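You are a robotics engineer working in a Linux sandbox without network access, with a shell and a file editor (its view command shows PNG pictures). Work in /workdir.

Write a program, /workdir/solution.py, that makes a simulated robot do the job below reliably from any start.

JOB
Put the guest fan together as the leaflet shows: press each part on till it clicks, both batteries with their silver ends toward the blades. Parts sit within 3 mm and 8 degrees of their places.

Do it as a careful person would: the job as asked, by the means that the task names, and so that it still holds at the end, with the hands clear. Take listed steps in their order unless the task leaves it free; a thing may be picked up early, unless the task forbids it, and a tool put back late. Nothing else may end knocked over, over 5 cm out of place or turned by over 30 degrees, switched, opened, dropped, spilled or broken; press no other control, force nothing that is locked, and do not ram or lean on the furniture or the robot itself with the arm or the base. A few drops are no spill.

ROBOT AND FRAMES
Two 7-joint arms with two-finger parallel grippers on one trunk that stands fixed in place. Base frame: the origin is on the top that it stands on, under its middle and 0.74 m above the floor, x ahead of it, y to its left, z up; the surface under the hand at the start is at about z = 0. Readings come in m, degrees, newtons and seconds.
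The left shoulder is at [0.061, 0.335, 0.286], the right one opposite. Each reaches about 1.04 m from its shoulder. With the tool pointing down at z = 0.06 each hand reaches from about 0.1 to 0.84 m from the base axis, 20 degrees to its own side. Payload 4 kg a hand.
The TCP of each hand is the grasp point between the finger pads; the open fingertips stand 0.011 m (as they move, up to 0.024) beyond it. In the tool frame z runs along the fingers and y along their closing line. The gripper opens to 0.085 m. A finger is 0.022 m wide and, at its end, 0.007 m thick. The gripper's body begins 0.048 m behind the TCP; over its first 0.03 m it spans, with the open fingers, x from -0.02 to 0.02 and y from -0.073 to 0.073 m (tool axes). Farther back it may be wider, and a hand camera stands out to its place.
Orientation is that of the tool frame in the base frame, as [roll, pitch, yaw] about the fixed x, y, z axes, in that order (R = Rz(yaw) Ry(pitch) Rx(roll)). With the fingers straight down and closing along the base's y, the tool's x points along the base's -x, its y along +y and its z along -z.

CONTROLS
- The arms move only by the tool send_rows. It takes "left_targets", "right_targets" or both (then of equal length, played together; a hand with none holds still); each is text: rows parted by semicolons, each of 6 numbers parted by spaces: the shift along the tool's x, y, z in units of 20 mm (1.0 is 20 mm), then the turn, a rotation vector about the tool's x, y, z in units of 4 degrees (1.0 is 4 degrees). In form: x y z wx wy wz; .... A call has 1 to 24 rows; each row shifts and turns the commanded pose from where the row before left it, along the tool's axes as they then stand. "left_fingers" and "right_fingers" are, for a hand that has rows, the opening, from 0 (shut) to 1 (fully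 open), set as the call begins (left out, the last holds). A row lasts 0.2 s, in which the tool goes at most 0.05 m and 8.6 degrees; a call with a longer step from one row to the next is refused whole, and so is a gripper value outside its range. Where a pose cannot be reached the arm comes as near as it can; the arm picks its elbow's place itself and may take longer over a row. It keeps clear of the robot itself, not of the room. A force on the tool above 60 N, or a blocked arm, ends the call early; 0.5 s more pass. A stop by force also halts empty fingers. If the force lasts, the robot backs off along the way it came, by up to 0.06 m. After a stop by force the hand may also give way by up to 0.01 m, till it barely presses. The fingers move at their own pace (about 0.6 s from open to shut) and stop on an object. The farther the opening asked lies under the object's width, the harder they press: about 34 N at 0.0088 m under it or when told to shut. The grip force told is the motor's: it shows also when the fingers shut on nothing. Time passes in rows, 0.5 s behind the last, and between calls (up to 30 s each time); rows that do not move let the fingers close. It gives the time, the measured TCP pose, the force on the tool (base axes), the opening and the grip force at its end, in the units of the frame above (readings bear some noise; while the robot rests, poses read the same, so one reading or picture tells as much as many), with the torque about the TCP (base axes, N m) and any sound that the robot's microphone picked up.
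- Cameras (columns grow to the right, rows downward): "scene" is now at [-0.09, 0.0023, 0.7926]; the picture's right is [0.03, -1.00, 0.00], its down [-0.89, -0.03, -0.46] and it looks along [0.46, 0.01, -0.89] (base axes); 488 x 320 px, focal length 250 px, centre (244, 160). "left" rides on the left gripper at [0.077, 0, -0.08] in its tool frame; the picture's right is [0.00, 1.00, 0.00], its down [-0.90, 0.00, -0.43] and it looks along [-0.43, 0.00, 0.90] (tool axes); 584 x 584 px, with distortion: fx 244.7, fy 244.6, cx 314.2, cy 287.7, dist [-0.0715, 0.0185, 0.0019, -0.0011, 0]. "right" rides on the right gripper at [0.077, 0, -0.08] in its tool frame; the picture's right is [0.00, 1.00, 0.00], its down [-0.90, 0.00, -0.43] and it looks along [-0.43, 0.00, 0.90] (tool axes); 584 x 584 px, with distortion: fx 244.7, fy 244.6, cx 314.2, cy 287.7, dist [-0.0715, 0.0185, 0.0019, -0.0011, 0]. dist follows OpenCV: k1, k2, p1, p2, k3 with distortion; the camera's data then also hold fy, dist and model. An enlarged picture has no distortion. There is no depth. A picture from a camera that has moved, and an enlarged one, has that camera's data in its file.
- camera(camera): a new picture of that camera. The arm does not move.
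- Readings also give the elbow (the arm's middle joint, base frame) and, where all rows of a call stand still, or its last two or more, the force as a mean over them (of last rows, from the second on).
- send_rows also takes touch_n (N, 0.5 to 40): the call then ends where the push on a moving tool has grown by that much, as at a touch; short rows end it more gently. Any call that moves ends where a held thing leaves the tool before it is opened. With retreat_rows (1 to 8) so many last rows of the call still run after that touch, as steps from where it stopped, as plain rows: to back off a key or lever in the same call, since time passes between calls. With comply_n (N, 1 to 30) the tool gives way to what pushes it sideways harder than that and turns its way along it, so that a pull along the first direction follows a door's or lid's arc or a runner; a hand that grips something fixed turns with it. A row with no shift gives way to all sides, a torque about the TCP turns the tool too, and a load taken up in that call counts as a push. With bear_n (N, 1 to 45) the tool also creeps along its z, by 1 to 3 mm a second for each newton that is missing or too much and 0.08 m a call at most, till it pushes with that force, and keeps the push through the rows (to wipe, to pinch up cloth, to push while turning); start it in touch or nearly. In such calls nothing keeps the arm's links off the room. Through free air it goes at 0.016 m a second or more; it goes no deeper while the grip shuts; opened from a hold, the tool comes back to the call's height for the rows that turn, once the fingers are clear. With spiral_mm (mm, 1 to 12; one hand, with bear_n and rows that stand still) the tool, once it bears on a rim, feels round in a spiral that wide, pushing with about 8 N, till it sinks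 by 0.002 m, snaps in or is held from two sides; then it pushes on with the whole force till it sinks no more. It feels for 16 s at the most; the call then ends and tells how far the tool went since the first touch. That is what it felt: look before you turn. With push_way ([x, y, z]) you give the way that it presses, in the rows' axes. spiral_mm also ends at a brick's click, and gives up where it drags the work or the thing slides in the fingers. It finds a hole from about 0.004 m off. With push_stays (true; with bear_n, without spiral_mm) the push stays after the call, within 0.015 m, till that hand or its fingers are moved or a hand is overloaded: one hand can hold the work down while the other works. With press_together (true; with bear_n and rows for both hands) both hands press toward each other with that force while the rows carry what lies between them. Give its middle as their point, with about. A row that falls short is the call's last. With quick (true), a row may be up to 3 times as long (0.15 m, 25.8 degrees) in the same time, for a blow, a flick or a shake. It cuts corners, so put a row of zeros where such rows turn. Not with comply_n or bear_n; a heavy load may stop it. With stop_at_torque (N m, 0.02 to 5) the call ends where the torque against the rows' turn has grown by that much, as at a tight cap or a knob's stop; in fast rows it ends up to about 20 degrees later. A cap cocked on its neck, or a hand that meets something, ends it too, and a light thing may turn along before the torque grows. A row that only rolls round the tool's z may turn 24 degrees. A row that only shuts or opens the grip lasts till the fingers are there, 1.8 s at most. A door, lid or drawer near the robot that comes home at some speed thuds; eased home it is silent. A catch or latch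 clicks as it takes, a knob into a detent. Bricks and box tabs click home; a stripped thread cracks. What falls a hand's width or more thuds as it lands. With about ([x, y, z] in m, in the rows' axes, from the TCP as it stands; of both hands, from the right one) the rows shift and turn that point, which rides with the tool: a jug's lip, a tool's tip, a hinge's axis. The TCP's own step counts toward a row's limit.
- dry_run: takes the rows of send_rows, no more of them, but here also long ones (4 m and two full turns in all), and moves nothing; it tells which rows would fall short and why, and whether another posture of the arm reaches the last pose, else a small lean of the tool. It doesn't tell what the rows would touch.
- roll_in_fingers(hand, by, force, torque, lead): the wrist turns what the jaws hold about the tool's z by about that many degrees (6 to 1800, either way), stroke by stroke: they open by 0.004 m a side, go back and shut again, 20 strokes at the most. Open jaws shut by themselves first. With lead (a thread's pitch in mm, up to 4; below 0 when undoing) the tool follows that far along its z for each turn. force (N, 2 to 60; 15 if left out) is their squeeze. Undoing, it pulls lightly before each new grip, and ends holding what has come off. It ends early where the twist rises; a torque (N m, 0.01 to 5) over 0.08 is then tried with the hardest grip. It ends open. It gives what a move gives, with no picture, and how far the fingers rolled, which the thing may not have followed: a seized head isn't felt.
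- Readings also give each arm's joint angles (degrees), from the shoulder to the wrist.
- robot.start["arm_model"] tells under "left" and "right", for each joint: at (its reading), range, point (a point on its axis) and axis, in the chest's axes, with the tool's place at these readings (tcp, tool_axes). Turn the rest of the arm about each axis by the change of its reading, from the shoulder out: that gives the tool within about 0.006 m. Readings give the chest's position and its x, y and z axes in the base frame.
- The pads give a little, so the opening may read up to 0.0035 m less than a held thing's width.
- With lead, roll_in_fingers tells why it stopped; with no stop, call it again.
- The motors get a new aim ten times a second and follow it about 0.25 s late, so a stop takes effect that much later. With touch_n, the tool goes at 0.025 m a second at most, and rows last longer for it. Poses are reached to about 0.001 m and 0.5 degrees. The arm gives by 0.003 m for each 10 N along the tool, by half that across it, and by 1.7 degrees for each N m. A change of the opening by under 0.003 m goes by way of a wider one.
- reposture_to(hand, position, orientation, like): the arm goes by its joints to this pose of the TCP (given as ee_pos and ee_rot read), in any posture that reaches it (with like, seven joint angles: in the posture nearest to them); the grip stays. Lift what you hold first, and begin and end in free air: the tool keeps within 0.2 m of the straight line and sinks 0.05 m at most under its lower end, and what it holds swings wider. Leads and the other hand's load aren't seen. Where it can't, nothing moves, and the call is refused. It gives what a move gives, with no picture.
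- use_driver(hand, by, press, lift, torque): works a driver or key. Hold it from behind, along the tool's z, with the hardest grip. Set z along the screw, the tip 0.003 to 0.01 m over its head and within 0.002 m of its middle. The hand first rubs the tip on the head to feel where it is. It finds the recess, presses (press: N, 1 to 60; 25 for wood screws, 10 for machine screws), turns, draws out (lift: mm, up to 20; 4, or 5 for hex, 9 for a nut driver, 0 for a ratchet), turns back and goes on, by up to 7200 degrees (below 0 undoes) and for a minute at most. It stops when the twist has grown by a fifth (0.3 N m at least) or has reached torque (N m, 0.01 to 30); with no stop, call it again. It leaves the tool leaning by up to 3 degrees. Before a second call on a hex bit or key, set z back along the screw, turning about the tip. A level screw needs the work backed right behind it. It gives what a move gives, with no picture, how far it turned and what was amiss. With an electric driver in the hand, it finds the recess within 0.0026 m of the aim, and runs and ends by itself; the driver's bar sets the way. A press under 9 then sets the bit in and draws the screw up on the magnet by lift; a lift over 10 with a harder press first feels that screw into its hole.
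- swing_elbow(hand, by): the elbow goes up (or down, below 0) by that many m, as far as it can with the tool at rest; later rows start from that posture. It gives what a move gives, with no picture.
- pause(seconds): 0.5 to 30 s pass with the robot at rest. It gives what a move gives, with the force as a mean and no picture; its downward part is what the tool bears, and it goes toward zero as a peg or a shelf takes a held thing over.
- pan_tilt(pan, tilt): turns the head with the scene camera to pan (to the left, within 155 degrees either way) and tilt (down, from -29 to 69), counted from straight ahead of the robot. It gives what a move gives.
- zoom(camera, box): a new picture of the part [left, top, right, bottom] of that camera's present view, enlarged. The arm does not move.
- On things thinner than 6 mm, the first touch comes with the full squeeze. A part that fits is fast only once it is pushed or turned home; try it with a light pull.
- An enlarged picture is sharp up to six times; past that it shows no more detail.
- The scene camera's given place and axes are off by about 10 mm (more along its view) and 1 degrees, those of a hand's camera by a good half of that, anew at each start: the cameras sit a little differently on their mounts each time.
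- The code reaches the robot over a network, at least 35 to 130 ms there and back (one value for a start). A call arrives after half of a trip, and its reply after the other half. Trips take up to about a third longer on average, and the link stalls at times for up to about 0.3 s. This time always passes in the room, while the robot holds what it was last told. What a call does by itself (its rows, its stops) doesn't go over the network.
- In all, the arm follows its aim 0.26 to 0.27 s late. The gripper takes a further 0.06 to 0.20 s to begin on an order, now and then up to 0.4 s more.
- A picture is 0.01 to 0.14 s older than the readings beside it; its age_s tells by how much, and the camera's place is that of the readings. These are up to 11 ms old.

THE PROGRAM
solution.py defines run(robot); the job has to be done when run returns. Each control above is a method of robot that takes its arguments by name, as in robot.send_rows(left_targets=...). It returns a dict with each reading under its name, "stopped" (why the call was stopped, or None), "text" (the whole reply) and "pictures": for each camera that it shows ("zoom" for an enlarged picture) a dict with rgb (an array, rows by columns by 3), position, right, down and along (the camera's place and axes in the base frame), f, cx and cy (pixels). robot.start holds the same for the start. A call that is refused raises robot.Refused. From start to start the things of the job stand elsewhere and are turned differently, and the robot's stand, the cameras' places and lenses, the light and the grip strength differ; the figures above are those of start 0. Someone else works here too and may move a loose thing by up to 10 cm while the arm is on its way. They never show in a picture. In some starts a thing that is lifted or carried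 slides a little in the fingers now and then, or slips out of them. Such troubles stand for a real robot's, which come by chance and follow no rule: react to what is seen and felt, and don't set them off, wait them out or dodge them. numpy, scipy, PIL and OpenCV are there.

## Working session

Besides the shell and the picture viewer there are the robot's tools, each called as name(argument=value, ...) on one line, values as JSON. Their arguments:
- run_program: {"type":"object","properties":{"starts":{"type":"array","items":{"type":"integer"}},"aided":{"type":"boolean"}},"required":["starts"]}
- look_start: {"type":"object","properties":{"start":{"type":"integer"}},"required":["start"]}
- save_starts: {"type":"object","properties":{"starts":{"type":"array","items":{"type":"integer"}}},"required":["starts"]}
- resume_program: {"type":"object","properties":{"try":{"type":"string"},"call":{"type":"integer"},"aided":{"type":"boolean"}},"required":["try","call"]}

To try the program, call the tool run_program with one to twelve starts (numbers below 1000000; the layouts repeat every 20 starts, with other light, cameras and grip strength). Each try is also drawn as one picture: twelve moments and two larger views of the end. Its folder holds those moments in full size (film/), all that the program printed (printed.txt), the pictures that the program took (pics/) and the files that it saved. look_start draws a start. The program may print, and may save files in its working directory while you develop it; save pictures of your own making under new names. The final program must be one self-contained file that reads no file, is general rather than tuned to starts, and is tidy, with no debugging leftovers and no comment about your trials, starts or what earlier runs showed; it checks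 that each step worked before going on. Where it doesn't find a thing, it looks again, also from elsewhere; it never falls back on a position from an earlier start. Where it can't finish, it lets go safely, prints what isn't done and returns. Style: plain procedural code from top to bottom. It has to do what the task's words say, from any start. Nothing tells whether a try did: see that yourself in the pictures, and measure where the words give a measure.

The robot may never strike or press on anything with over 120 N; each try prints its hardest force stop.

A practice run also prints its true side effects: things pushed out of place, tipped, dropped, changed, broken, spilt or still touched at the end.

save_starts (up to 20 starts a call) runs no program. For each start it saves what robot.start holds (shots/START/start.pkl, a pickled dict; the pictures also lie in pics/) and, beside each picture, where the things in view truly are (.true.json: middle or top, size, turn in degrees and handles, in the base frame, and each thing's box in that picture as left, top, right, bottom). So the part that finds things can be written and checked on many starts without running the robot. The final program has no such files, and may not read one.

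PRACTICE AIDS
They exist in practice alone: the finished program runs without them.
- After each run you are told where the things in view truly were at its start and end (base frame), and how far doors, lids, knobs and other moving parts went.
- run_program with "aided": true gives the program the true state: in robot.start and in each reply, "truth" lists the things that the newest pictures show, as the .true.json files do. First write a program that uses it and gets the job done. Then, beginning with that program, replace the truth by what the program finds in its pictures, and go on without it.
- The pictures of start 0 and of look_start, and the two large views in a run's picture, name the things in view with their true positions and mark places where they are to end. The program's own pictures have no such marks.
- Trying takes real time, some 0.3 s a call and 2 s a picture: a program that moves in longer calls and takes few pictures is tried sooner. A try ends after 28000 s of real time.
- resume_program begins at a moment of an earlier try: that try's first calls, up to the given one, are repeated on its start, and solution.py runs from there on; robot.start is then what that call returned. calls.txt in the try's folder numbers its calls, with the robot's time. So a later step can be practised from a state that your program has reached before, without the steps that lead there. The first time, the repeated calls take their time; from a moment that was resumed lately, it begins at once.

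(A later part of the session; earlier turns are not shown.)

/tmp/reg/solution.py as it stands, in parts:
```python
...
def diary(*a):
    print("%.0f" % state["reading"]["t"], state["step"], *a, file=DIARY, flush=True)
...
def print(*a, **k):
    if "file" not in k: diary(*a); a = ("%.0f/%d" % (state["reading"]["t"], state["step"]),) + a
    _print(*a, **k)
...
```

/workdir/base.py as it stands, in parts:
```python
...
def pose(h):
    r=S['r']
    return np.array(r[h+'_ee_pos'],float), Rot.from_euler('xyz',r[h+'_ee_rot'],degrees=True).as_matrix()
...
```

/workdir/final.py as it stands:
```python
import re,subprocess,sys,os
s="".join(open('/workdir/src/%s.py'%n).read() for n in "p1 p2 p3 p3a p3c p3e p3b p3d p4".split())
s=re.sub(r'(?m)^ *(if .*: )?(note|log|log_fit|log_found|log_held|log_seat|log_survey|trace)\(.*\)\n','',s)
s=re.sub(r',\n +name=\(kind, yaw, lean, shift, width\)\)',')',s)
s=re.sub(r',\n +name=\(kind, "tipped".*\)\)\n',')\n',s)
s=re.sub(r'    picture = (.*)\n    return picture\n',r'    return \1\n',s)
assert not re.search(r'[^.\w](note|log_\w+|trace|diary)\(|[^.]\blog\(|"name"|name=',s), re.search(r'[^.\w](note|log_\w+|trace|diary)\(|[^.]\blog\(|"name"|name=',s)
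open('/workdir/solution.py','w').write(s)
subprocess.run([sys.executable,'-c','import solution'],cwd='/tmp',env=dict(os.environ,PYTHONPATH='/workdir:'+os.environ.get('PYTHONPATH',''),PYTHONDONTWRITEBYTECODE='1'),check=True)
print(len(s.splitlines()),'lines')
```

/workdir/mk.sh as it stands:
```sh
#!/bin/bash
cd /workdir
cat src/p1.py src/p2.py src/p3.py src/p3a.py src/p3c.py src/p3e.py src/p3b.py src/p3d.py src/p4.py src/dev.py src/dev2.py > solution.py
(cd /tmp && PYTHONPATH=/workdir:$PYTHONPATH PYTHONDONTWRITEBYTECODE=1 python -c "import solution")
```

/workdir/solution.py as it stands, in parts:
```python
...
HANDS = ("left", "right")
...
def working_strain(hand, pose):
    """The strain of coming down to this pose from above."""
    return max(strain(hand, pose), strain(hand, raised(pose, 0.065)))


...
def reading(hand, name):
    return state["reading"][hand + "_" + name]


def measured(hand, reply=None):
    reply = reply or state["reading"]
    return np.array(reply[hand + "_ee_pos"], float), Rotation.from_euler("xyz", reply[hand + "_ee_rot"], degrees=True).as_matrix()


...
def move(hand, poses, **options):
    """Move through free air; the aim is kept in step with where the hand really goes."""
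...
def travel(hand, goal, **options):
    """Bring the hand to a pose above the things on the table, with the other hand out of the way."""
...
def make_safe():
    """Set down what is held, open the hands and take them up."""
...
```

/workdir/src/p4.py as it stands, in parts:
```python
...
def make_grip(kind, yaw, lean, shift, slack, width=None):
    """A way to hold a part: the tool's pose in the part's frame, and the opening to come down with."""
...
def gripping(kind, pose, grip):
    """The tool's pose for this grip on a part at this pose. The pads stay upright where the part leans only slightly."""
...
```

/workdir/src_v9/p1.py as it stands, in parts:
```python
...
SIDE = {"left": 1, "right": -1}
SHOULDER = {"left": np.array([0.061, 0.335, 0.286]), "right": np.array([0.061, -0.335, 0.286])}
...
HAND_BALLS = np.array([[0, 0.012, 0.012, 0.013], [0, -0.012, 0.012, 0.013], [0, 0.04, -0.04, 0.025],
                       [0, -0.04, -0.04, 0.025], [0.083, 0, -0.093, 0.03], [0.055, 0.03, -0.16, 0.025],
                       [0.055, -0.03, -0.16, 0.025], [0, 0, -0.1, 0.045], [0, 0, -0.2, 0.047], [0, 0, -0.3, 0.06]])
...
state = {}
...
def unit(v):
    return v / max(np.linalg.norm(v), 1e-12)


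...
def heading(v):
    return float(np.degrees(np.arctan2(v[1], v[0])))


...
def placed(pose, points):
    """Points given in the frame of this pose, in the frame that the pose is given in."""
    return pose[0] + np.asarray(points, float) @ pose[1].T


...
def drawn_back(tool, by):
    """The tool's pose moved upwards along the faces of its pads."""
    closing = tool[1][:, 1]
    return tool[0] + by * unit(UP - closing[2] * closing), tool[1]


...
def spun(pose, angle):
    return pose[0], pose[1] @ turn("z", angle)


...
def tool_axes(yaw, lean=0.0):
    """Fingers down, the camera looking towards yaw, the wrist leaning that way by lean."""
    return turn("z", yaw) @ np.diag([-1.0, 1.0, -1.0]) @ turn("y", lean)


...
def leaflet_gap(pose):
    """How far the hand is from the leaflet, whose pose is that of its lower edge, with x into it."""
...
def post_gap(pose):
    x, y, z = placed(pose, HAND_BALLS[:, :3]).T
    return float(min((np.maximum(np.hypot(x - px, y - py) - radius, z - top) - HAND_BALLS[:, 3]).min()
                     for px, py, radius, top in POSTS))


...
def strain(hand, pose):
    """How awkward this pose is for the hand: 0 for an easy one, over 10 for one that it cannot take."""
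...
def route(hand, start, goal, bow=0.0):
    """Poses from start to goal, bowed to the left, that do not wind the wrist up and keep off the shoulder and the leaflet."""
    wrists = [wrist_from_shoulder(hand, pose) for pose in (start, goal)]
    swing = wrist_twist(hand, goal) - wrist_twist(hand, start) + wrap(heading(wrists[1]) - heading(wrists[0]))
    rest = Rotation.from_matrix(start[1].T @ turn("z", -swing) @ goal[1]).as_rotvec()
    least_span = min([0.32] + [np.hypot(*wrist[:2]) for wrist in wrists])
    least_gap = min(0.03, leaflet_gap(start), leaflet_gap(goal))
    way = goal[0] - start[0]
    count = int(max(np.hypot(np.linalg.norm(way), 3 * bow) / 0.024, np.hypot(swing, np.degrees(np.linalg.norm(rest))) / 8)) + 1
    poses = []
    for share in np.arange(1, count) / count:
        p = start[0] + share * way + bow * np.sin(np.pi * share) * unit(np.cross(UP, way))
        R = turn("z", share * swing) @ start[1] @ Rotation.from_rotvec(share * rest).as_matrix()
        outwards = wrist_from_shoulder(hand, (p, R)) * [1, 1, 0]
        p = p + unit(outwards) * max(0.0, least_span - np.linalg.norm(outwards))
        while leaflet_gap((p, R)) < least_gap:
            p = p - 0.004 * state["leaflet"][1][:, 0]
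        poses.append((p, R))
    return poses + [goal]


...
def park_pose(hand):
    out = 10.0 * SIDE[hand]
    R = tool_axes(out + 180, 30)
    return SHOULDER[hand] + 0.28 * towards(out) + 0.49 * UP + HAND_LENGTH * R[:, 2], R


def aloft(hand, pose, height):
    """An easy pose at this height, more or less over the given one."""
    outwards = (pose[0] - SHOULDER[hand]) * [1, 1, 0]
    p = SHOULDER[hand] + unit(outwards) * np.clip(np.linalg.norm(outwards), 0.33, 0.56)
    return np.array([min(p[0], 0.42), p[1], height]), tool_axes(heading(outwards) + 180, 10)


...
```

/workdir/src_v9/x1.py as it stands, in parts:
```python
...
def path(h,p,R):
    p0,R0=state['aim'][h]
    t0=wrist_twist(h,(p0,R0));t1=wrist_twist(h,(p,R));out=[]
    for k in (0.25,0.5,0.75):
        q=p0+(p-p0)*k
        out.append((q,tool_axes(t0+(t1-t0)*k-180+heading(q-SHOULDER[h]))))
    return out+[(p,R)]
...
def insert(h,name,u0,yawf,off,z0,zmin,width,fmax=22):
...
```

View /workdir/m.png

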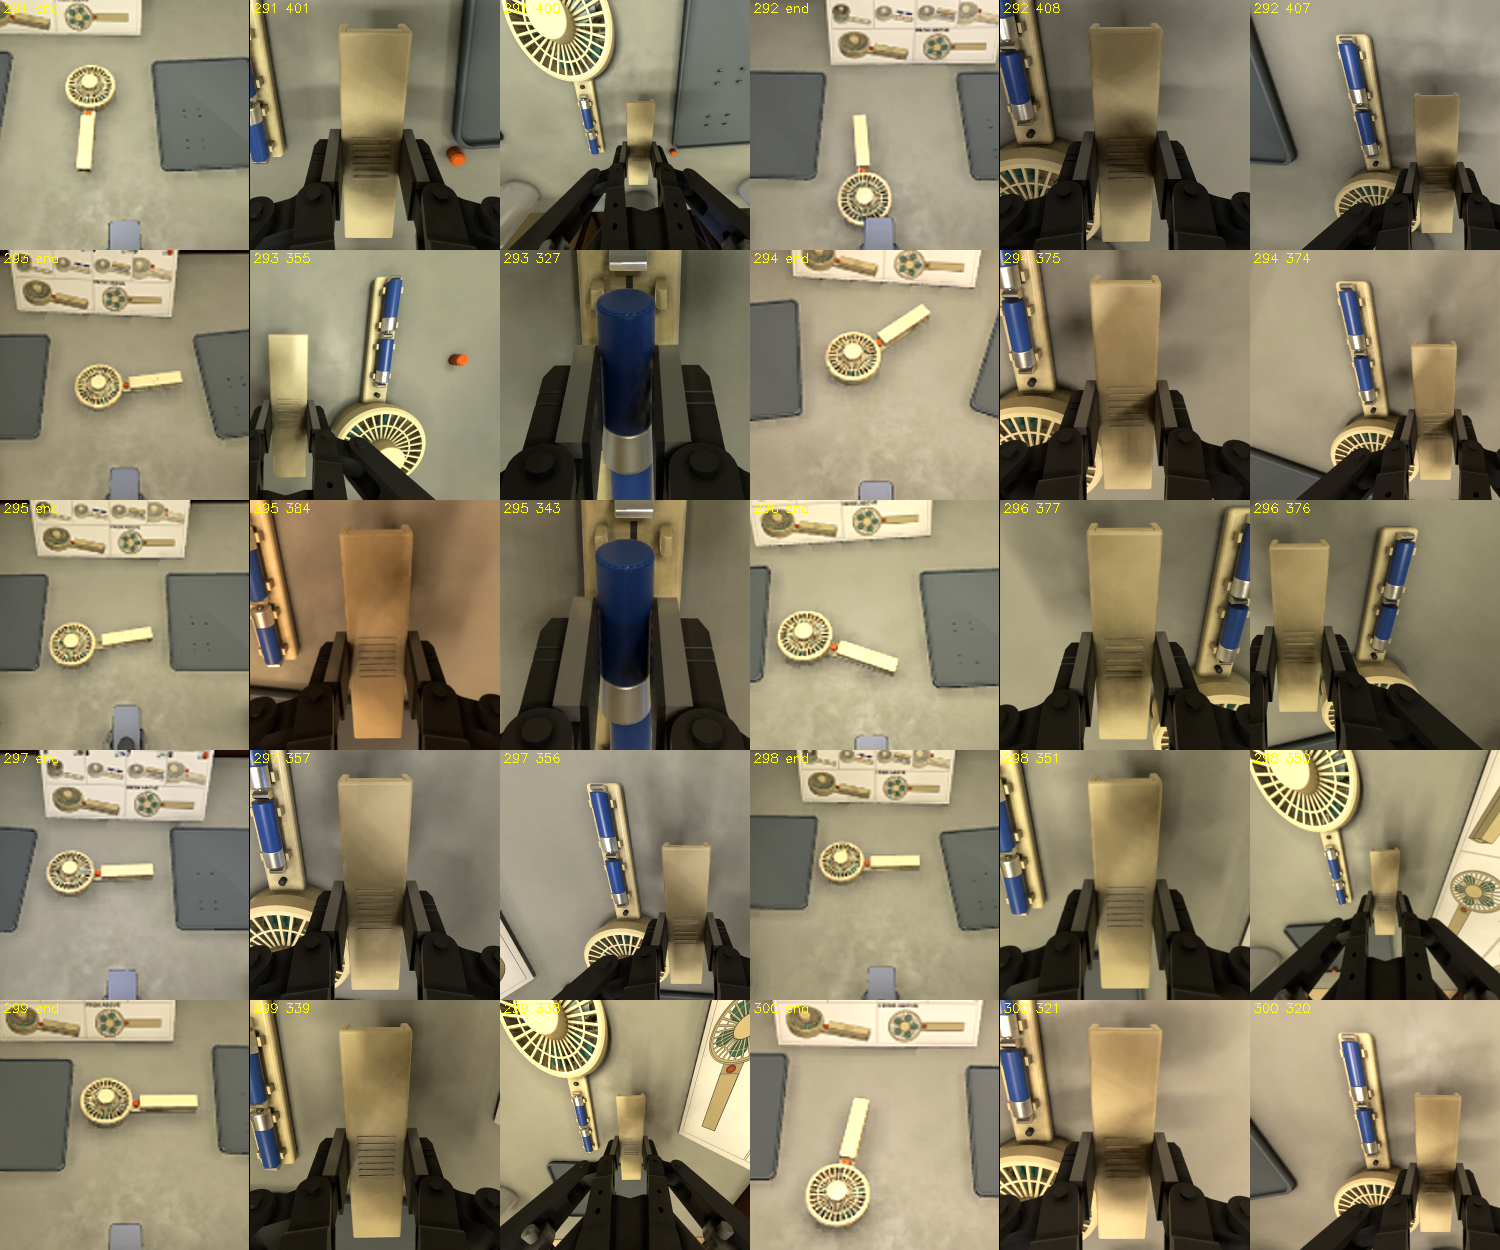

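```bash
cd /workdir && cat runs/075_start295/printed.txt | head -60; ls runs/075_start295; grep -n "def clear_route" -A32 src/*.py; grep -n "travel(" src/p*.py
```

```text
29/0 -15 180 strain 3.4 off [-14.  73. 133.] [64.8, 42.8, -35.9, 61.7, 25.6, 79.8, -38.2] [0.1883, 0.0776, 0.5949] [0.0372, -0.3337, 0.7065]
49/0 -8 180 strain 10.3 off [-11.  74. 134.] [64.6, 41.1, -35.3, 64.5, 25.6, 76.7, -38.7] [0.1814, 0.0837, 0.6073] [0.0372, -0.3337, 0.7065]
68/0 -15 165 strain 10.0 off [-12.  75. 131.] [64.5, 42.9, -35.9, 61.8, 25.5, 79.6, -34.8] [0.1895, 0.0769, 0.599] [0.0372, -0.3337, 0.7065]
87/0 -15 195 strain 1.7 off [-11.  72. 130.] [65.6, 43.0, -33.7, 60.9, 24.0, 80.1, -43.1] [0.1821, 0.0722, 0.5961] [0.0372, -0.3337, 0.7065]
106/0 -15 150 strain 23.8 off [-14.  73. 133.] [64.1, 43.1, -36.8, 61.4, 25.5, 79.8, -30.2] [0.19, 0.0761, 0.5955] [0.0372, -0.3337, 0.7065]
126/0 15 0 strain 74.7 off [-7. 48. 86.] [49.9, 52.4, -56.2, 66.4, 34.3, 70.1, 34.7] [0.2786, 0.0838, 0.5463] [0.0372, -0.3337, 0.7065]
145/0 15 30 strain 62.4 off [ 1. -1. -0.] [53.1, 65.3, -56.7, 56.8, 38.5, 70.0, 54.4] [0.2963, 0.03, 0.4697] [0.0372, -0.3337, 0.7065]
147/0     low off [ 1. -2. 53.]
169/0 22 45 strain 30.9 off [-0. -1. -1.] [46.7, 62.4, -56.5, 68.8, 35.7, 55.6, 40.4] [0.3201, 0.0651, 0.4853] [0.0372, -0.3337, 0.7065]
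171/0     low off [-1. -1. -1.]
196/0 8 60 strain 50.4 off [-4. 28. 58.] [58.0, 51.1, -45.1, 66.4, 33.7, 66.9, 8.3] [0.2375, 0.0568, 0.5526] [0.0372, -0.3337, 0.7065]
216/0 0 90 strain 49.5 off [ -8.  56. 109.] [61.0, 44.6, -41.0, 65.7, 29.5, 73.2, -14.5] [0.2072, 0.078, 0.5909] [0.0372, -0.3337, 0.7065]
calls.txt
diary.txt
film
film.png
pics
printed.txt
solution.py
src/p4.py:50:def clear_route(hand, start, goal):
src/p4.py-51-    """A route for the held part that leads round the other things where that is easy."""
src/p4.py-52-    points, widest = obstacles(), max(0.38, abs(start[0][1]), abs(goal[0][1])) + 0.01
src/p4.py-53-    routes = [route(hand, start, goal, bow) for bow in (0, 0.035, -0.035, 0.07, -0.07, 0.12, -0.12)]
src/p4.py-54-    routes = routes[:1] + [poses for poses in routes[1:] if max(abs(p[1]) for p, _ in poses) < widest]
src/p4.py-55-    return min(routes, key=lambda poses: exposure([start] + poses, points) + 0.05 * max(strain(hand, pose) for pose in poses))
src/p4.py-56-
src/p4.py-57-
src/p4.py-58-def skim_height(start, goal):
src/p4.py-59-    """The lowest that the held part's foot may be on the straight way between these poses of the tool."""
src/p4.py-60-    held, points, poses = state["held"], obstacles(), between(start, goal, 14)
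src/p4.py-61-    height = max(tallest_under(pose, points) for pose in poses) + 0.009 + 0.08 * PARTS[held["kind"]]["plan"][0]
src/p4.py-62-    while height < CARRY_HEIGHT and min(finger_gap(raised(pose, height - chain(pose, held["in_hand"])[0][2]), held["grip"]["width"], points)
src/p4.py-63-                                        for pose in poses) < 0.005:
src/p4.py-64-        height += 0.003
src/p4.py-65-    return min(height, CARRY_HEIGHT)
src/p4.py-66-
src/p4.py-67-
src/p4.py-68-# ---------------------------------------------------------------- choosing grips
src/p4.py-69-
src/p4.py-70-def make_grip(kind, yaw, lean, shift, slack, width=None):
src/p4.py-71-    """A way to hold a part: the tool's pose in the part's frame, and the opening to come down with."""
src/p4.py-72-    part = PARTS[kind]
src/p4.py-73-    width = width or part["width"]
src/p4.py-74-    R = tool_axes(yaw, lean)
src/p4.py-75-    low_corner = FINGER_HALF_WIDTH * abs(R[2, 0]) - shift * R[2, 0]
src/p4.py-76-    tips = max(part["tip"], part["least"] + low_corner) * UP + shift * R[:, 0]
src/p4.py-77-    cost = (lean / 20) ** 2 + (abs(shift) / 0.004) ** 2 * (kind != "switch cap") + (0.014 - slack) / 0.006
src/p4.py-78-    return dict(pose=(tips - fingertip(width) * R[:, 2], R), width=width, opening=width + slack, cost=cost,
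src/p4.py-79-                name=(kind, yaw, lean, shift, width))
src/p4.py-80-
src/p4.py-81-
src/p4.py-82-def grips_for(kind):
src/p1.py:369:def travel(hand, goal, **options):
src/p3b.py:42:        travel(hand, raised(pose, max(0.0, 0.095 - pose[0][2])), opening=FULL_OPENING, rest=1)
src/p3c.py:89:    travel(hand, viewpoint(hand, tool), rest=2)
src/p3d.py:54:    travel(hand, pose, opening=FULL_OPENING, rest=2)
src/p3d.py:74:        travel(hand, pose, opening=FULL_OPENING, rest=2)
src/p4.py:279:    travel(hand, drawn_back(tool, 0.085), opening=grip["opening"], rest=2)
src/p4.py:318:    travel(hand, goal)
```

```bash
cd /workdir && cp src/p1.py /tmp/p1_v5.py && python - <<'E'
s=open('src/p1.py').read()
s=s.replace('''    """Poses from start to goal, bowed to the left, that do not wind the wrist up and keep off the shoulder and the leaflet."""''',
'''    """Poses from start to goal, bowed to the left, that do not wind the wrist up and keep off the robot and the leaflet."""''')
s=s.replace('''    least_gap = min(0.03, leaflet_gap(start), leaflet_gap(goal))
''','''    least_gap = min(0.03, leaflet_gap(start), leaflet_gap(goal))
    least_post_gap = min(0.04, post_gap(start), post_gap(goal))
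''')
s=s.replace('''        while leaflet_gap((p, R)) < least_gap:
''','''        while post_gap((p, R)) < least_post_gap:
            p = p + [0.004, 0, 0]
        while leaflet_gap((p, R)) < least_gap:
''')
s=s.replace('''    """An easy pose at this height, more or less over the given one."""
    outwards = (pose[0] - SHOULDER[hand]) * [1, 1, 0]
    p = SHOULDER[hand] + unit(outwards) * np.clip(np.linalg.norm(outwards), 0.33, 0.56)
    return np.array([min(p[0], 0.42), p[1], height]), tool_axes(heading(outwards) + 180, 10)
''','''    """An easy pose at this height, more or less over the given one, with room to turn beside the other arm."""
    outwards = (pose[0] - SHOULDER[hand]) * [1, 1, 0]
    p = SHOULDER[hand] + unit(outwards) * np.clip(np.linalg.norm(outwards), 0.33, 0.56)
    least_ahead = np.interp(-SIDE[hand] * p[1], [0.0, 0.15], [0.0, 0.3])
    return np.array([np.clip(p[0], least_ahead, 0.42), p[1], height]), tool_axes(heading(outwards) + 180, 10)
''')
open('src/p1.py','w').write(s)
E
diff /tmp/p1_v5.py src/p1.py; ./mk.sh; cat > /tmp/t.py <<'E'
import sys; sys.path.insert(0,'/workdir')
import numpy as np, solution as S
from solution import *
np.set_printoptions(precision=3,suppress=True)
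state.update(leaflet=None,table_middle=0)
def tall(hand,pose):
    x,y,z=placed(pose,HAND_BALLS[:,:3]).T
    return (np.hypot(x-0.061,y+SIDE[hand]*0.335)-0.055-HAND_BALLS[:,3]).min()
for hand,cap,spins in (("left",(0.167,-0.32),(180,195)),("right",(0.167,0.32),(180,165)),("left",(0.15,-0.2),(180,240)),("left",(0.2,-0.38),(180,))):
  for spin in spins:
    grip=make_grip("switch cap",0,-15,-0.0042,0.012)
    tool=drawn_back(gripping("switch cap",spun((np.array([*cap,0]),np.eye(3)),spin),grip),0.085)
    a=aloft(hand,tool,0.3)
    r=route(hand,park_pose(hand),a)+route(hand,a,tool)
    print(hand,cap,spin,a[0],strain(hand,a),strain(hand,tool))
    print(np.array([tall(hand,p) for p in r[-16:]]))
    print(np.array([p[0] for p in r[-6:]]))
    r=route(hand,tool,aloft(hand,tool,0.2)); print('back',np.array([tall(hand,p) for p in r]))
E
PYTHONDONTWRITEBYTECODE=1 python /tmp/t.py; sed -n 255,345p src/p4.py; sed -n 70,110p src/p3c.py
```

```text
298c298
<     """Poses from start to goal, bowed to the left, that do not wind the wrist up and keep off the shoulder and the leaflet."""
---
>     """Poses from start to goal, bowed to the left, that do not wind the wrist up and keep off the robot and the leaflet."""
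303a304
>     least_post_gap = min(0.04, post_gap(start), post_gap(goal))
311a313,314
>         while post_gap((p, R)) < least_post_gap:
>             p = p + [0.004, 0, 0]
342c345
<     """An easy pose at this height, more or less over the given one."""
---
>     """An easy pose at this height, more or less over the given one, with room to turn beside the other arm."""
345c348,349
<     return np.array([min(p[0], 0.42), p[1], height]), tool_axes(heading(outwards) + 180, 10)
---
>     least_ahead = np.interp(-SIDE[hand] * p[1], [0.0, 0.15], [0.0, 0.3])
>     return np.array([np.clip(p[0], least_ahead, 0.42), p[1], height]), tool_axes(heading(outwards) + 180, 10)
# ---------------------------------------------------------------- handling parts

def holding(hand):
    held = state["held"]
    return held is not None and reading(hand, "finger_force") > 8 and reading(hand, "gripper_width") > min(0.008, held["grip"]["width"] / 2)


def tool_for(part_pose):
    """The tool's pose that has the held part at this pose."""
    return chain(part_pose, inverse(state["held"]["in_hand"]))


def held_pose(hand):
    return chain(measured(hand), state["held"]["in_hand"])


def push(hand):
    return reading(hand, "wrist_force")[2]


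def pick_up(hand, thing, grip, spin):
    kind, pose, pictures = thing["kind"], thing["pose"], []
    tool = gripping(kind, spun(pose, spin), grip)
    state["last_place"] = pose[0]
    travel(hand, drawn_back(tool, 0.085), opening=grip["opening"], rest=2)
    if np.linalg.norm(measured(hand)[0] - drawn_back(tool, 0.085)[0]) > 0.04:
        state["failed"].append((hand, tool))
        raise Trouble("the %s hand does not get over the %s" % (hand, kind))
    if lies_well(kind, pose):
        pictures.append(look(hand, kind, pose, 0.025))
        pose = measure_part(kind, pose, pictures[0])
        tool = gripping(kind, spun(pose, spin), grip)
    clear = placed(pose, SHAPES[kind]["points"])[:, 2].max() + 0.008 - lowest_corner(tool, grip["opening"])
    move(hand, [drawn_back(tool, clear)], step=0.02, rest=2)
    pictures.append(look(hand, kind, pose, 0.006))
    thing["pose"] = confirm_part(kind, pose, pictures)
    pose = spun(thing["pose"], spin)
    tool = gripping(kind, pose, grip)
    state["failed"].append((hand, tool))
    move(hand, [drawn_back(tool, clear)], step=0.01)
    if follow(hand, [tool], step=0.003, touch_n=4):
        short = measured(hand)[0][2] - tool[0][2]
        if short > 0.002:
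            raise Trouble("a finger came down on something beside the %s" % kind)
        tool = raised(tool, max(0.0, short) + 0.001)
        move(hand, [tool])
    settle(hand, tool, within=0.0005, tries=5)
    set_fingers(hand, 0.0)
    found, nominal = chain(inverse(measured(hand)), pose), inverse(grip["pose"])
    lean = np.degrees(Rotation.from_matrix(found[1] @ nominal[1].T).as_rotvec()[1])
    in_hand = (np.array([found[0][0], nominal[0][1], found[0][2]]), turn("y", lean) @ nominal[1])
    state["held"] = dict(kind=kind, step=state["step"], hand=hand, grip=grip, spin=spin, in_hand=in_hand, as_gripped=in_hand)
    state["things"] = [other for other in state["things"] if other is not thing]
    check_held(hand)
    state["failed"].pop()
    move(hand, [raised(state["aim"][hand], CARRY_HEIGHT - min(pose[0][2], lowest_of(kind, pose)))], step=0.012)


def carry(hand, part_pose):
    """Bring the held part over this pose."""
    kind = state["held"]["kind"]
    goal = tool_for(raised(part_pose, CARRY_HEIGHT - lowest_of(kind, part_pose)))
    lift_to(hand, max(goal[0][2], measured(hand)[0][2] + CARRY_HEIGHT - lowest_of(kind, held_pose(hand))) - 0.002)
    travel(hand, goal)
    if not holding(hand):
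        raise Trouble("the %s is no longer held" % kind)


def let_go(hand):
    """Take the load off the fingers, open them a little and draw them up."""
    if push(hand) > 4:
        follow(hand, [raised(state["aim"][hand], min(0.008, (push(hand) - 2) / 3000))])
    set_fingers(hand, state["held"]["grip"]["width"] + 0.008)
    state["held"] = None
    move(hand, [drawn_back(state["aim"][hand], 0.03)], step=0.008)
    lift_to(hand, 0.11)


def lay_flat(hand):
    """Lower the cover, which stands on its far end, so that it swivels between the pads till it almost lies flat."""
    tool, part, pads = state["aim"][hand], held_pose(hand), np.array([0, 0, 0.016])
    far_end = placed(part, [-0.062 * state["held"]["grip"]["end"], 0, 0])
    tipping = np.radians(tilt_of(part) - 8) * unit(np.cross(part[1][:, 2], UP))
    righting = np.arccos(-tool[1][2, 2]) * unit(np.cross(UP, tool[1][:, 2]))
    poses = []
    for share in np.linspace(0, 1, 13)[1:]:
        R = Rotation.from_rotvec(np.interp(share, [0.3, 1], [0, 1]) * righting).as_matrix() @ tool[1]
        poses.append((far_end + Rotation.from_rotvec(share * tipping).apply(placed(tool, pads) - far_end) - R @ pads, R))
    follow(hand, poses, step=0.01, touch_n=20)


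def viewpoint(hand, tool):
    """A pose near this one, and turned like it, from which the hand's camera sees much of the fan."""
    model, points, choices = fan_shape(state["step"]), obstacles(), []
    seat = np.array([STEPS[state["step"]][1], 0, 0])
    camera_side = heading(tool[1][:, 0])
    for distance, side in [(0.0, 0)] + [(distance, side) for distance in (0.045, 0.085, 0.125) for side in range(0, 360, 30)]:
        pose = (tool[0] + distance * towards(camera_side + side), tool[1])
        seen = contour(past_held(hand_view(hand, pose)), model, state["body"])[0]
        cost = strain(hand, pose) + 8 * distance
        if state["held"]:
            legs = [between(state["aim"][hand], pose, 12), between(pose, tool, 8)]
            cost += 6 * exposure(legs[0], points) + 12 * exposure(legs[1], points) + 4 * (tallest_under(pose, points) > 0)
        choices.append((np.exp(-np.linalg.norm(seen - seat, axis=1) / 0.15).sum(), cost, pose))
    most = max(choice[0] for choice in choices) + 1
    return min(choices, key=lambda choice: choice[1] - 15 * choice[0] / most)[2]


def measure_body(hand, tool):
    """Look at the fan from near this pose of the hand and find just where it lies."""
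    travel(hand, viewpoint(hand, tool), rest=2)
    model = fan_shape(state["step"])
    picture = past_held(close_up(hand, placed(state["body"], model["points"][::20]), 0.02))
    log("body", picture, hand=hand)
    freedom, handle_end = [0.002, 0.002, 0, 0, 0, 1], [0.2, 0, 0]
    agreement, pose = locate([picture], model, state["body"], 0.03, 5, freedom)
    if np.linalg.norm(placed(pose, handle_end) - placed(state["body"], handle_end)) > 0.008:
        agreement, pose = max((agreement, pose), locate([picture], model, pose, 0.015, 5, freedom), key=lambda fit: fit[0])
    log_fit("body", agreement, pose)
    if agreement[0] < 0.36:
        state["mistaken"].append(("body", state["body"][0]))
        raise Trouble("the fan is not where it was")
    state["body"] = pose


def measure_seat(hand):
    """Measure the fan once more round the present seat, from the very pose in which the hand is about to work there."""
    seat = seat_of(state["step"])
    picture = past_held(close_up(hand, seat[0][None], 0.055))
    log("seat", picture, hand=hand)
    pose, (agreement,) = refine([picture], fan_shape(state["step"]), state["body"], [0.0015, 0.0015, 0, 0, 0, 0.4], seat)
    log_seat(agreement, pose)Traceback (most recent call last):
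  File "/tmp/t.py", line 15, in <module>
    print(hand,cap,spin,a[0],strain(hand,a),strain(hand,tool))
    ~~~~~^^^^^^^^^^^^^^^^^^^^^^^^^^^^^^^^^^^^^^^^^^^^^^^^^^^^^
  File "/workdir/solution.py", line 2154, in print
    if "file" not in k: diary(*a); a = ("%.0f/%d" % (state["reading"]["t"], state["step"]),) + a
                        ~~~~~^^^^
  File "/workdir/solution.py", line 2127, in diary
    print("%.0f" % state["reading"]["t"], state["step"], *a, file=DIARY, flush=True)
                   ~~~~~^^^^^^^^^^^
KeyError: 'reading'
```

```bash
cd /tmp && sed -i 's/^from solution import \*/from solution import *\nfrom builtins import print/' /tmp/t.py && PYTHONDONTWRITEBYTECODE=1 python /tmp/t.py
```

```text
left (0.167, -0.32) 180 [ 0.3   -0.218  0.3  ] 0.0 4.0614128353808745
[0.219 0.201 0.184 0.167 0.151 0.133 0.117 0.102 0.089 0.078 0.068 0.061
 0.054 0.049 0.044 0.035]
[[ 0.229 -0.273  0.199]
 [ 0.217 -0.283  0.182]
 [ 0.205 -0.292  0.165]
 [ 0.193 -0.301  0.149]
 [ 0.181 -0.311  0.132]
 [ 0.169 -0.32   0.115]]
back [0.044 0.049 0.054 0.061 0.068 0.078 0.089 0.102 0.117 0.133 0.151]
left (0.167, -0.32) 195 [ 0.3   -0.218  0.3  ] 0.0 1.6992366457843946
[0.184 0.167 0.151 0.135 0.122 0.109 0.098 0.088 0.08  0.073 0.068 0.064
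 0.059 0.051 0.043 0.035]
[[ 0.219 -0.28   0.186]
 [ 0.209 -0.288  0.172]
 [ 0.199 -0.296  0.158]
 [ 0.189 -0.304  0.143]
 [ 0.179 -0.312  0.129]
 [ 0.169 -0.319  0.115]]
back [0.043 0.051 0.059 0.064 0.068 0.073 0.08  0.088 0.098 0.109 0.122 0.135
 0.151]
right (0.167, 0.32) 180 [0.3   0.218 0.3  ] 0.0 4.0614128353808745
[0.219 0.201 0.184 0.167 0.151 0.133 0.117 0.102 0.089 0.078 0.068 0.061
 0.054 0.049 0.044 0.035]
[[0.229 0.273 0.199]
 [0.217 0.283 0.182]
 [0.205 0.292 0.165]
 [0.193 0.301 0.149]
 [0.181 0.311 0.132]
 [0.169 0.32  0.115]]
back [0.044 0.049 0.054 0.061 0.068 0.078 0.089 0.102 0.117 0.133 0.151]
right (0.167, 0.32) 165 [0.3   0.218 0.3  ] 0.0 1.6992366457843946
[0.184 0.167 0.151 0.135 0.122 0.109 0.098 0.088 0.08  0.073 0.068 0.064
 0.059 0.051 0.043 0.035]
[[0.219 0.28  0.186]
 [0.209 0.288 0.172]
 [0.199 0.296 0.158]
 [0.189 0.304 0.143]
 [0.179 0.312 0.129]
 [0.169 0.319 0.115]]
back [0.043 0.051 0.059 0.064 0.068 0.073 0.08  0.088 0.098 0.109 0.122 0.135
 0.151]
left (0.15, -0.2) 180 [ 0.3 -0.2  0.3] 0.0 0.001384638743682715
[0.229 0.211 0.193 0.175 0.158 0.146 0.133 0.12  0.109 0.099 0.09  0.082
 0.075 0.069 0.064 0.059]
[[ 0.219 -0.2    0.199]
 [ 0.206 -0.2    0.182]
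 [ 0.193 -0.2    0.165]
 [ 0.179 -0.2    0.149]
 [ 0.166 -0.2    0.132]
 [ 0.152 -0.2    0.115]]
back [0.064 0.069 0.075 0.082 0.09  0.099 0.109 0.12  0.133 0.146 0.158]
left (0.15, -0.2) 240 [ 0.3   -0.198  0.3  ] 0.0 1.7509511284986603
[0.134 0.127 0.121 0.116 0.111 0.109 0.107 0.105 0.103 0.103 0.102 0.1
 0.097 0.095 0.092 0.09 ]
[[ 0.192 -0.198  0.166]
 [ 0.184 -0.198  0.156]
 [ 0.176 -0.198  0.146]
 [ 0.168 -0.198  0.136]
 [ 0.159 -0.198  0.125]
 [ 0.151 -0.198  0.115]]
back [0.092 0.095 0.097 0.1   0.102 0.103 0.103 0.105 0.107 0.109 0.111 0.116
 0.121 0.127 0.134 0.142 0.151 0.159]
left (0.2, -0.38) 180 [ 0.3   -0.214  0.3  ] 0.0 35.56298564267827
[0.202 0.185 0.168 0.152 0.136 0.121 0.109 0.099 0.091 0.086 0.083 0.083
 0.08  0.077 0.075 0.072]
[[ 0.243 -0.311  0.192]
 [ 0.235 -0.325  0.177]
 [ 0.227 -0.339  0.161]
 [ 0.218 -0.352  0.146]
 [ 0.21  -0.366  0.13 ]
 [ 0.202 -0.38   0.115]]
back [0.075 0.078 0.081 0.083 0.084 0.089 0.095 0.106 0.119 0.134 0.152]
```

```bash
cd /workdir && cat > src/x23.py <<'E'


def run(robot):
    state.update(robot=robot, reading=robot.start, parked=dict.fromkeys(HANDS, False), mounts={}, held=None,
                 table_middle=0.0, leaflet=None, body=None, things=[], hints={}, last_place=np.zeros(3),
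                 step=0, clicked=False, came_loose=False, failed=[], mistaken=[])
    state["aim"] = {hand: measured(hand) for hand in HANDS}
    make_safe()
    for hand, at, lean, spin in (("left", (0.167, -0.32), -15, 180), ("left", (0.167, -0.32), -15, 195), ("left", (0.167, -0.32), -8, 180), ("left", (0.167, -0.32), -15, 165),
                                 ("right", (0.167, 0.32), -15, 180), ("right", (0.15, 0.22), -15, 180)):
        cap = (np.array([*at, 0.0]), np.eye(3))
        grip = make_grip("switch cap", 0, lean, -0.0042, 0.012)
        tool = gripping("switch cap", spun(cap, spin), grip)
        diary("=====", lean, spin)
        try:
            travel(hand, drawn_back(tool, 0.085), opening=grip["opening"], rest=2)
            print(hand, lean, spin, "strain %.1f" % working_strain(hand, tool), "off", ((measured(hand)[0] - drawn_back(tool, 0.085)[0]) * 1e3).round(), reading(hand, "joint angles"), reading("left", "elbow"), reading("right", "elbow"))
            if hand == "left" and np.linalg.norm(measured(hand)[0] - drawn_back(tool, 0.085)[0]) < 0.04:
                move(hand, [drawn_back(tool, 0.02)], step=0.02, rest=2)
                print("    low off", ((measured(hand)[0] - drawn_back(tool, 0.02)[0]) * 1e3).round())
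        except Trouble as e:
            print(lean, spin, e)
        make_safe()
E
./mk.sh && cat src/x23.py >> solution.py
```

```text
(no output)
```

run_program(starts=[295], aided=true)

```text
start 295: the program ran to its end; ended at 168 s after 67 calls; force stops 0; side effects: none; picture: runs/076_start295/film.png
truly, at the start (base frame, m): fan body middle [0.251, 0.058, 0.013], turned -80.0 degrees; fan motor middle [0.282, 0.266, 0.02], turned 172.0 degrees; five-blade rotor middle [0.249, 0.373, 0.016], turned -89.0 degrees; rotor cap middle [0.276, 0.309, 0.011], turned 86.0 degrees; fan guard middle [0.392, 0.293, 0.021], turned 26.0 degrees; blue battery middle [0.25, -0.238, 0.012], turned -8.0 degrees; blue battery middle [0.137, -0.191, 0.007], turned 77.0 degrees; battery cover middle [0.395, -0.237, 0.014], turned 136.0 degrees; switch cap middle [0.167, -0.32, 0.006], turned -83.0 degrees; fan head tray middle [0.318, 0.337, 0.006], turned -89.0 degrees; guest fan leaflet middle [0.615, 0.046, 0.133], turned -91.0 degrees; fan handle tray middle [0.321, -0.225, 0.006], turned -90.0 degrees
truly, at the end (base frame, m): fan body middle [0.251, 0.058, 0.013], turned -80.0 degrees; fan motor middle [0.282, 0.266, 0.02], turned 172.0 degrees; five-blade rotor middle [0.249, 0.373, 0.016], turned -89.0 degrees; rotor cap middle [0.276, 0.309, 0.011], turned 86.0 degrees; fan guard middle [0.392, 0.293, 0.021], turned 26.0 degrees; blue battery middle [0.25, -0.238, 0.012], turned -8.0 degrees; blue battery middle [0.137, -0.191, 0.007], turned 77.0 degrees; battery cover middle [0.395, -0.237, 0.014], turned 136.0 degrees; switch cap middle [0.167, -0.32, 0.006], turned -83.0 degrees
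29/0 left -15 180 strain 3.4 off [ 1. -0.  0.] [67.8, 63.4, -19.7, 40.4, 2.9, 81.0, -77.9] [0.2052, -0.0156, 0.4795] [0.035, -0.3298, 0.7061]
30/0     low off [ 0.  0. -1.]
57/0 left -15 195 strain 1.7 off [-0. -0.  0.] [67.6, 59.1, -16.2, 49.3, -1.3, 72.5, -90.8] [0.2026, -0.0026, 0.5052] [0.0355, -0.3289, 0.7066]
59/0     low off [-0.  2. -1.]
84/0 left -8 180 strain 10.3 off [2. 1. 0.] [71.9, 60.4, -15.3, 44.6, 5.6, 77.5, -81.1] [0.1773, -0.0133, 0.4932] [0.0386, -0.3337, 0.706]
86/0     low off [1. 2. 1.]
112/0 left -15 165 strain 10.0 off [-1.  1.  1.] [69.7, 67.5, -21.2, 31.1, 6.0, 89.9, -64.8] [0.195, -0.0323, 0.4471] [0.0394, -0.333, 0.7086]
113/0     low off [ 0.  1. -1.]
138/0 right -15 180 strain 3.4 off [-1. -3.  1.] [67.8, 62.7, -19.2, 41.6, 2.1, 80.5, -77.8] [0.0349, 0.3322, 0.7058] [0.2037, 0.0148, 0.4781]
159/0 right -15 180 strain 0.0 off [-2. -1.  1.] [63.2, 47.9, -18.2, 74.3, -1.4, 62.7, -75.2] [0.0349, 0.3322, 0.7058] [0.2048, -0.0542, 0.5685]
```

```bash
cd /workdir && python final.py && cp solution.py final_v6.py && diff final_v5.py final_v6.py; python -m pyflakes solution.py 2>&1 | head; grep -n -i -E "truth|open\(|imwrite|debug|start [0-9]|trial|pickle" solution.py | head; grep -n "print(" solution.py
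```

```text
2063 lines
298c298
<     """Poses from start to goal, bowed to the left, that do not wind the wrist up and keep off the shoulder and the leaflet."""
---
>     """Poses from start to goal, bowed to the left, that do not wind the wrist up and keep off the robot and the leaflet."""
303a304
>     least_post_gap = min(0.04, post_gap(start), post_gap(goal))
311a313,314
>         while post_gap((p, R)) < least_post_gap:
>             p = p + [0.004, 0, 0]
341c344
<     """An easy pose at this height, more or less over the given one."""
---
>     """An easy pose at this height, more or less over the given one, with room to turn beside the other arm."""
344c347,348
<     return np.array([min(p[0], 0.42), p[1], height]), tool_axes(heading(outwards) + 180, 10)
---
>     least_ahead = np.interp(-SIDE[hand] * p[1], [0.0, 0.15], [0.0, 0.3])
>     return np.array([np.clip(p[0], least_ahead, 0.42), p[1], height]), tool_axes(heading(outwards) + 180, 10)
python3.13: No module named pyflakes
682:    trials = [(middle + turn("z", angle) @ (pose[0] - middle), turn("z", angle) @ pose[1]) for angle in turns]
683:    trials = [(trial,) + contour(picture, model, trial)[1:] for trial in trials]
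684:    everywhere = np.round(np.concatenate([pixels for _, pixels, _ in trials])).astype(int)
691:    for trial, pixels, normals in trials:
695:            best = (score, (trial[0] + moved - middle, trial[1]))
2046:            print("Trying again:", trouble)
2056:            print("While taking the hands away:", trouble)
2059:        print("Not fitted:", ", ".join(left_over))
2061:        print("Not done: a part was heard to pop out of its clips after it had clicked in.")
2063:        print("The fan is put together.")
```

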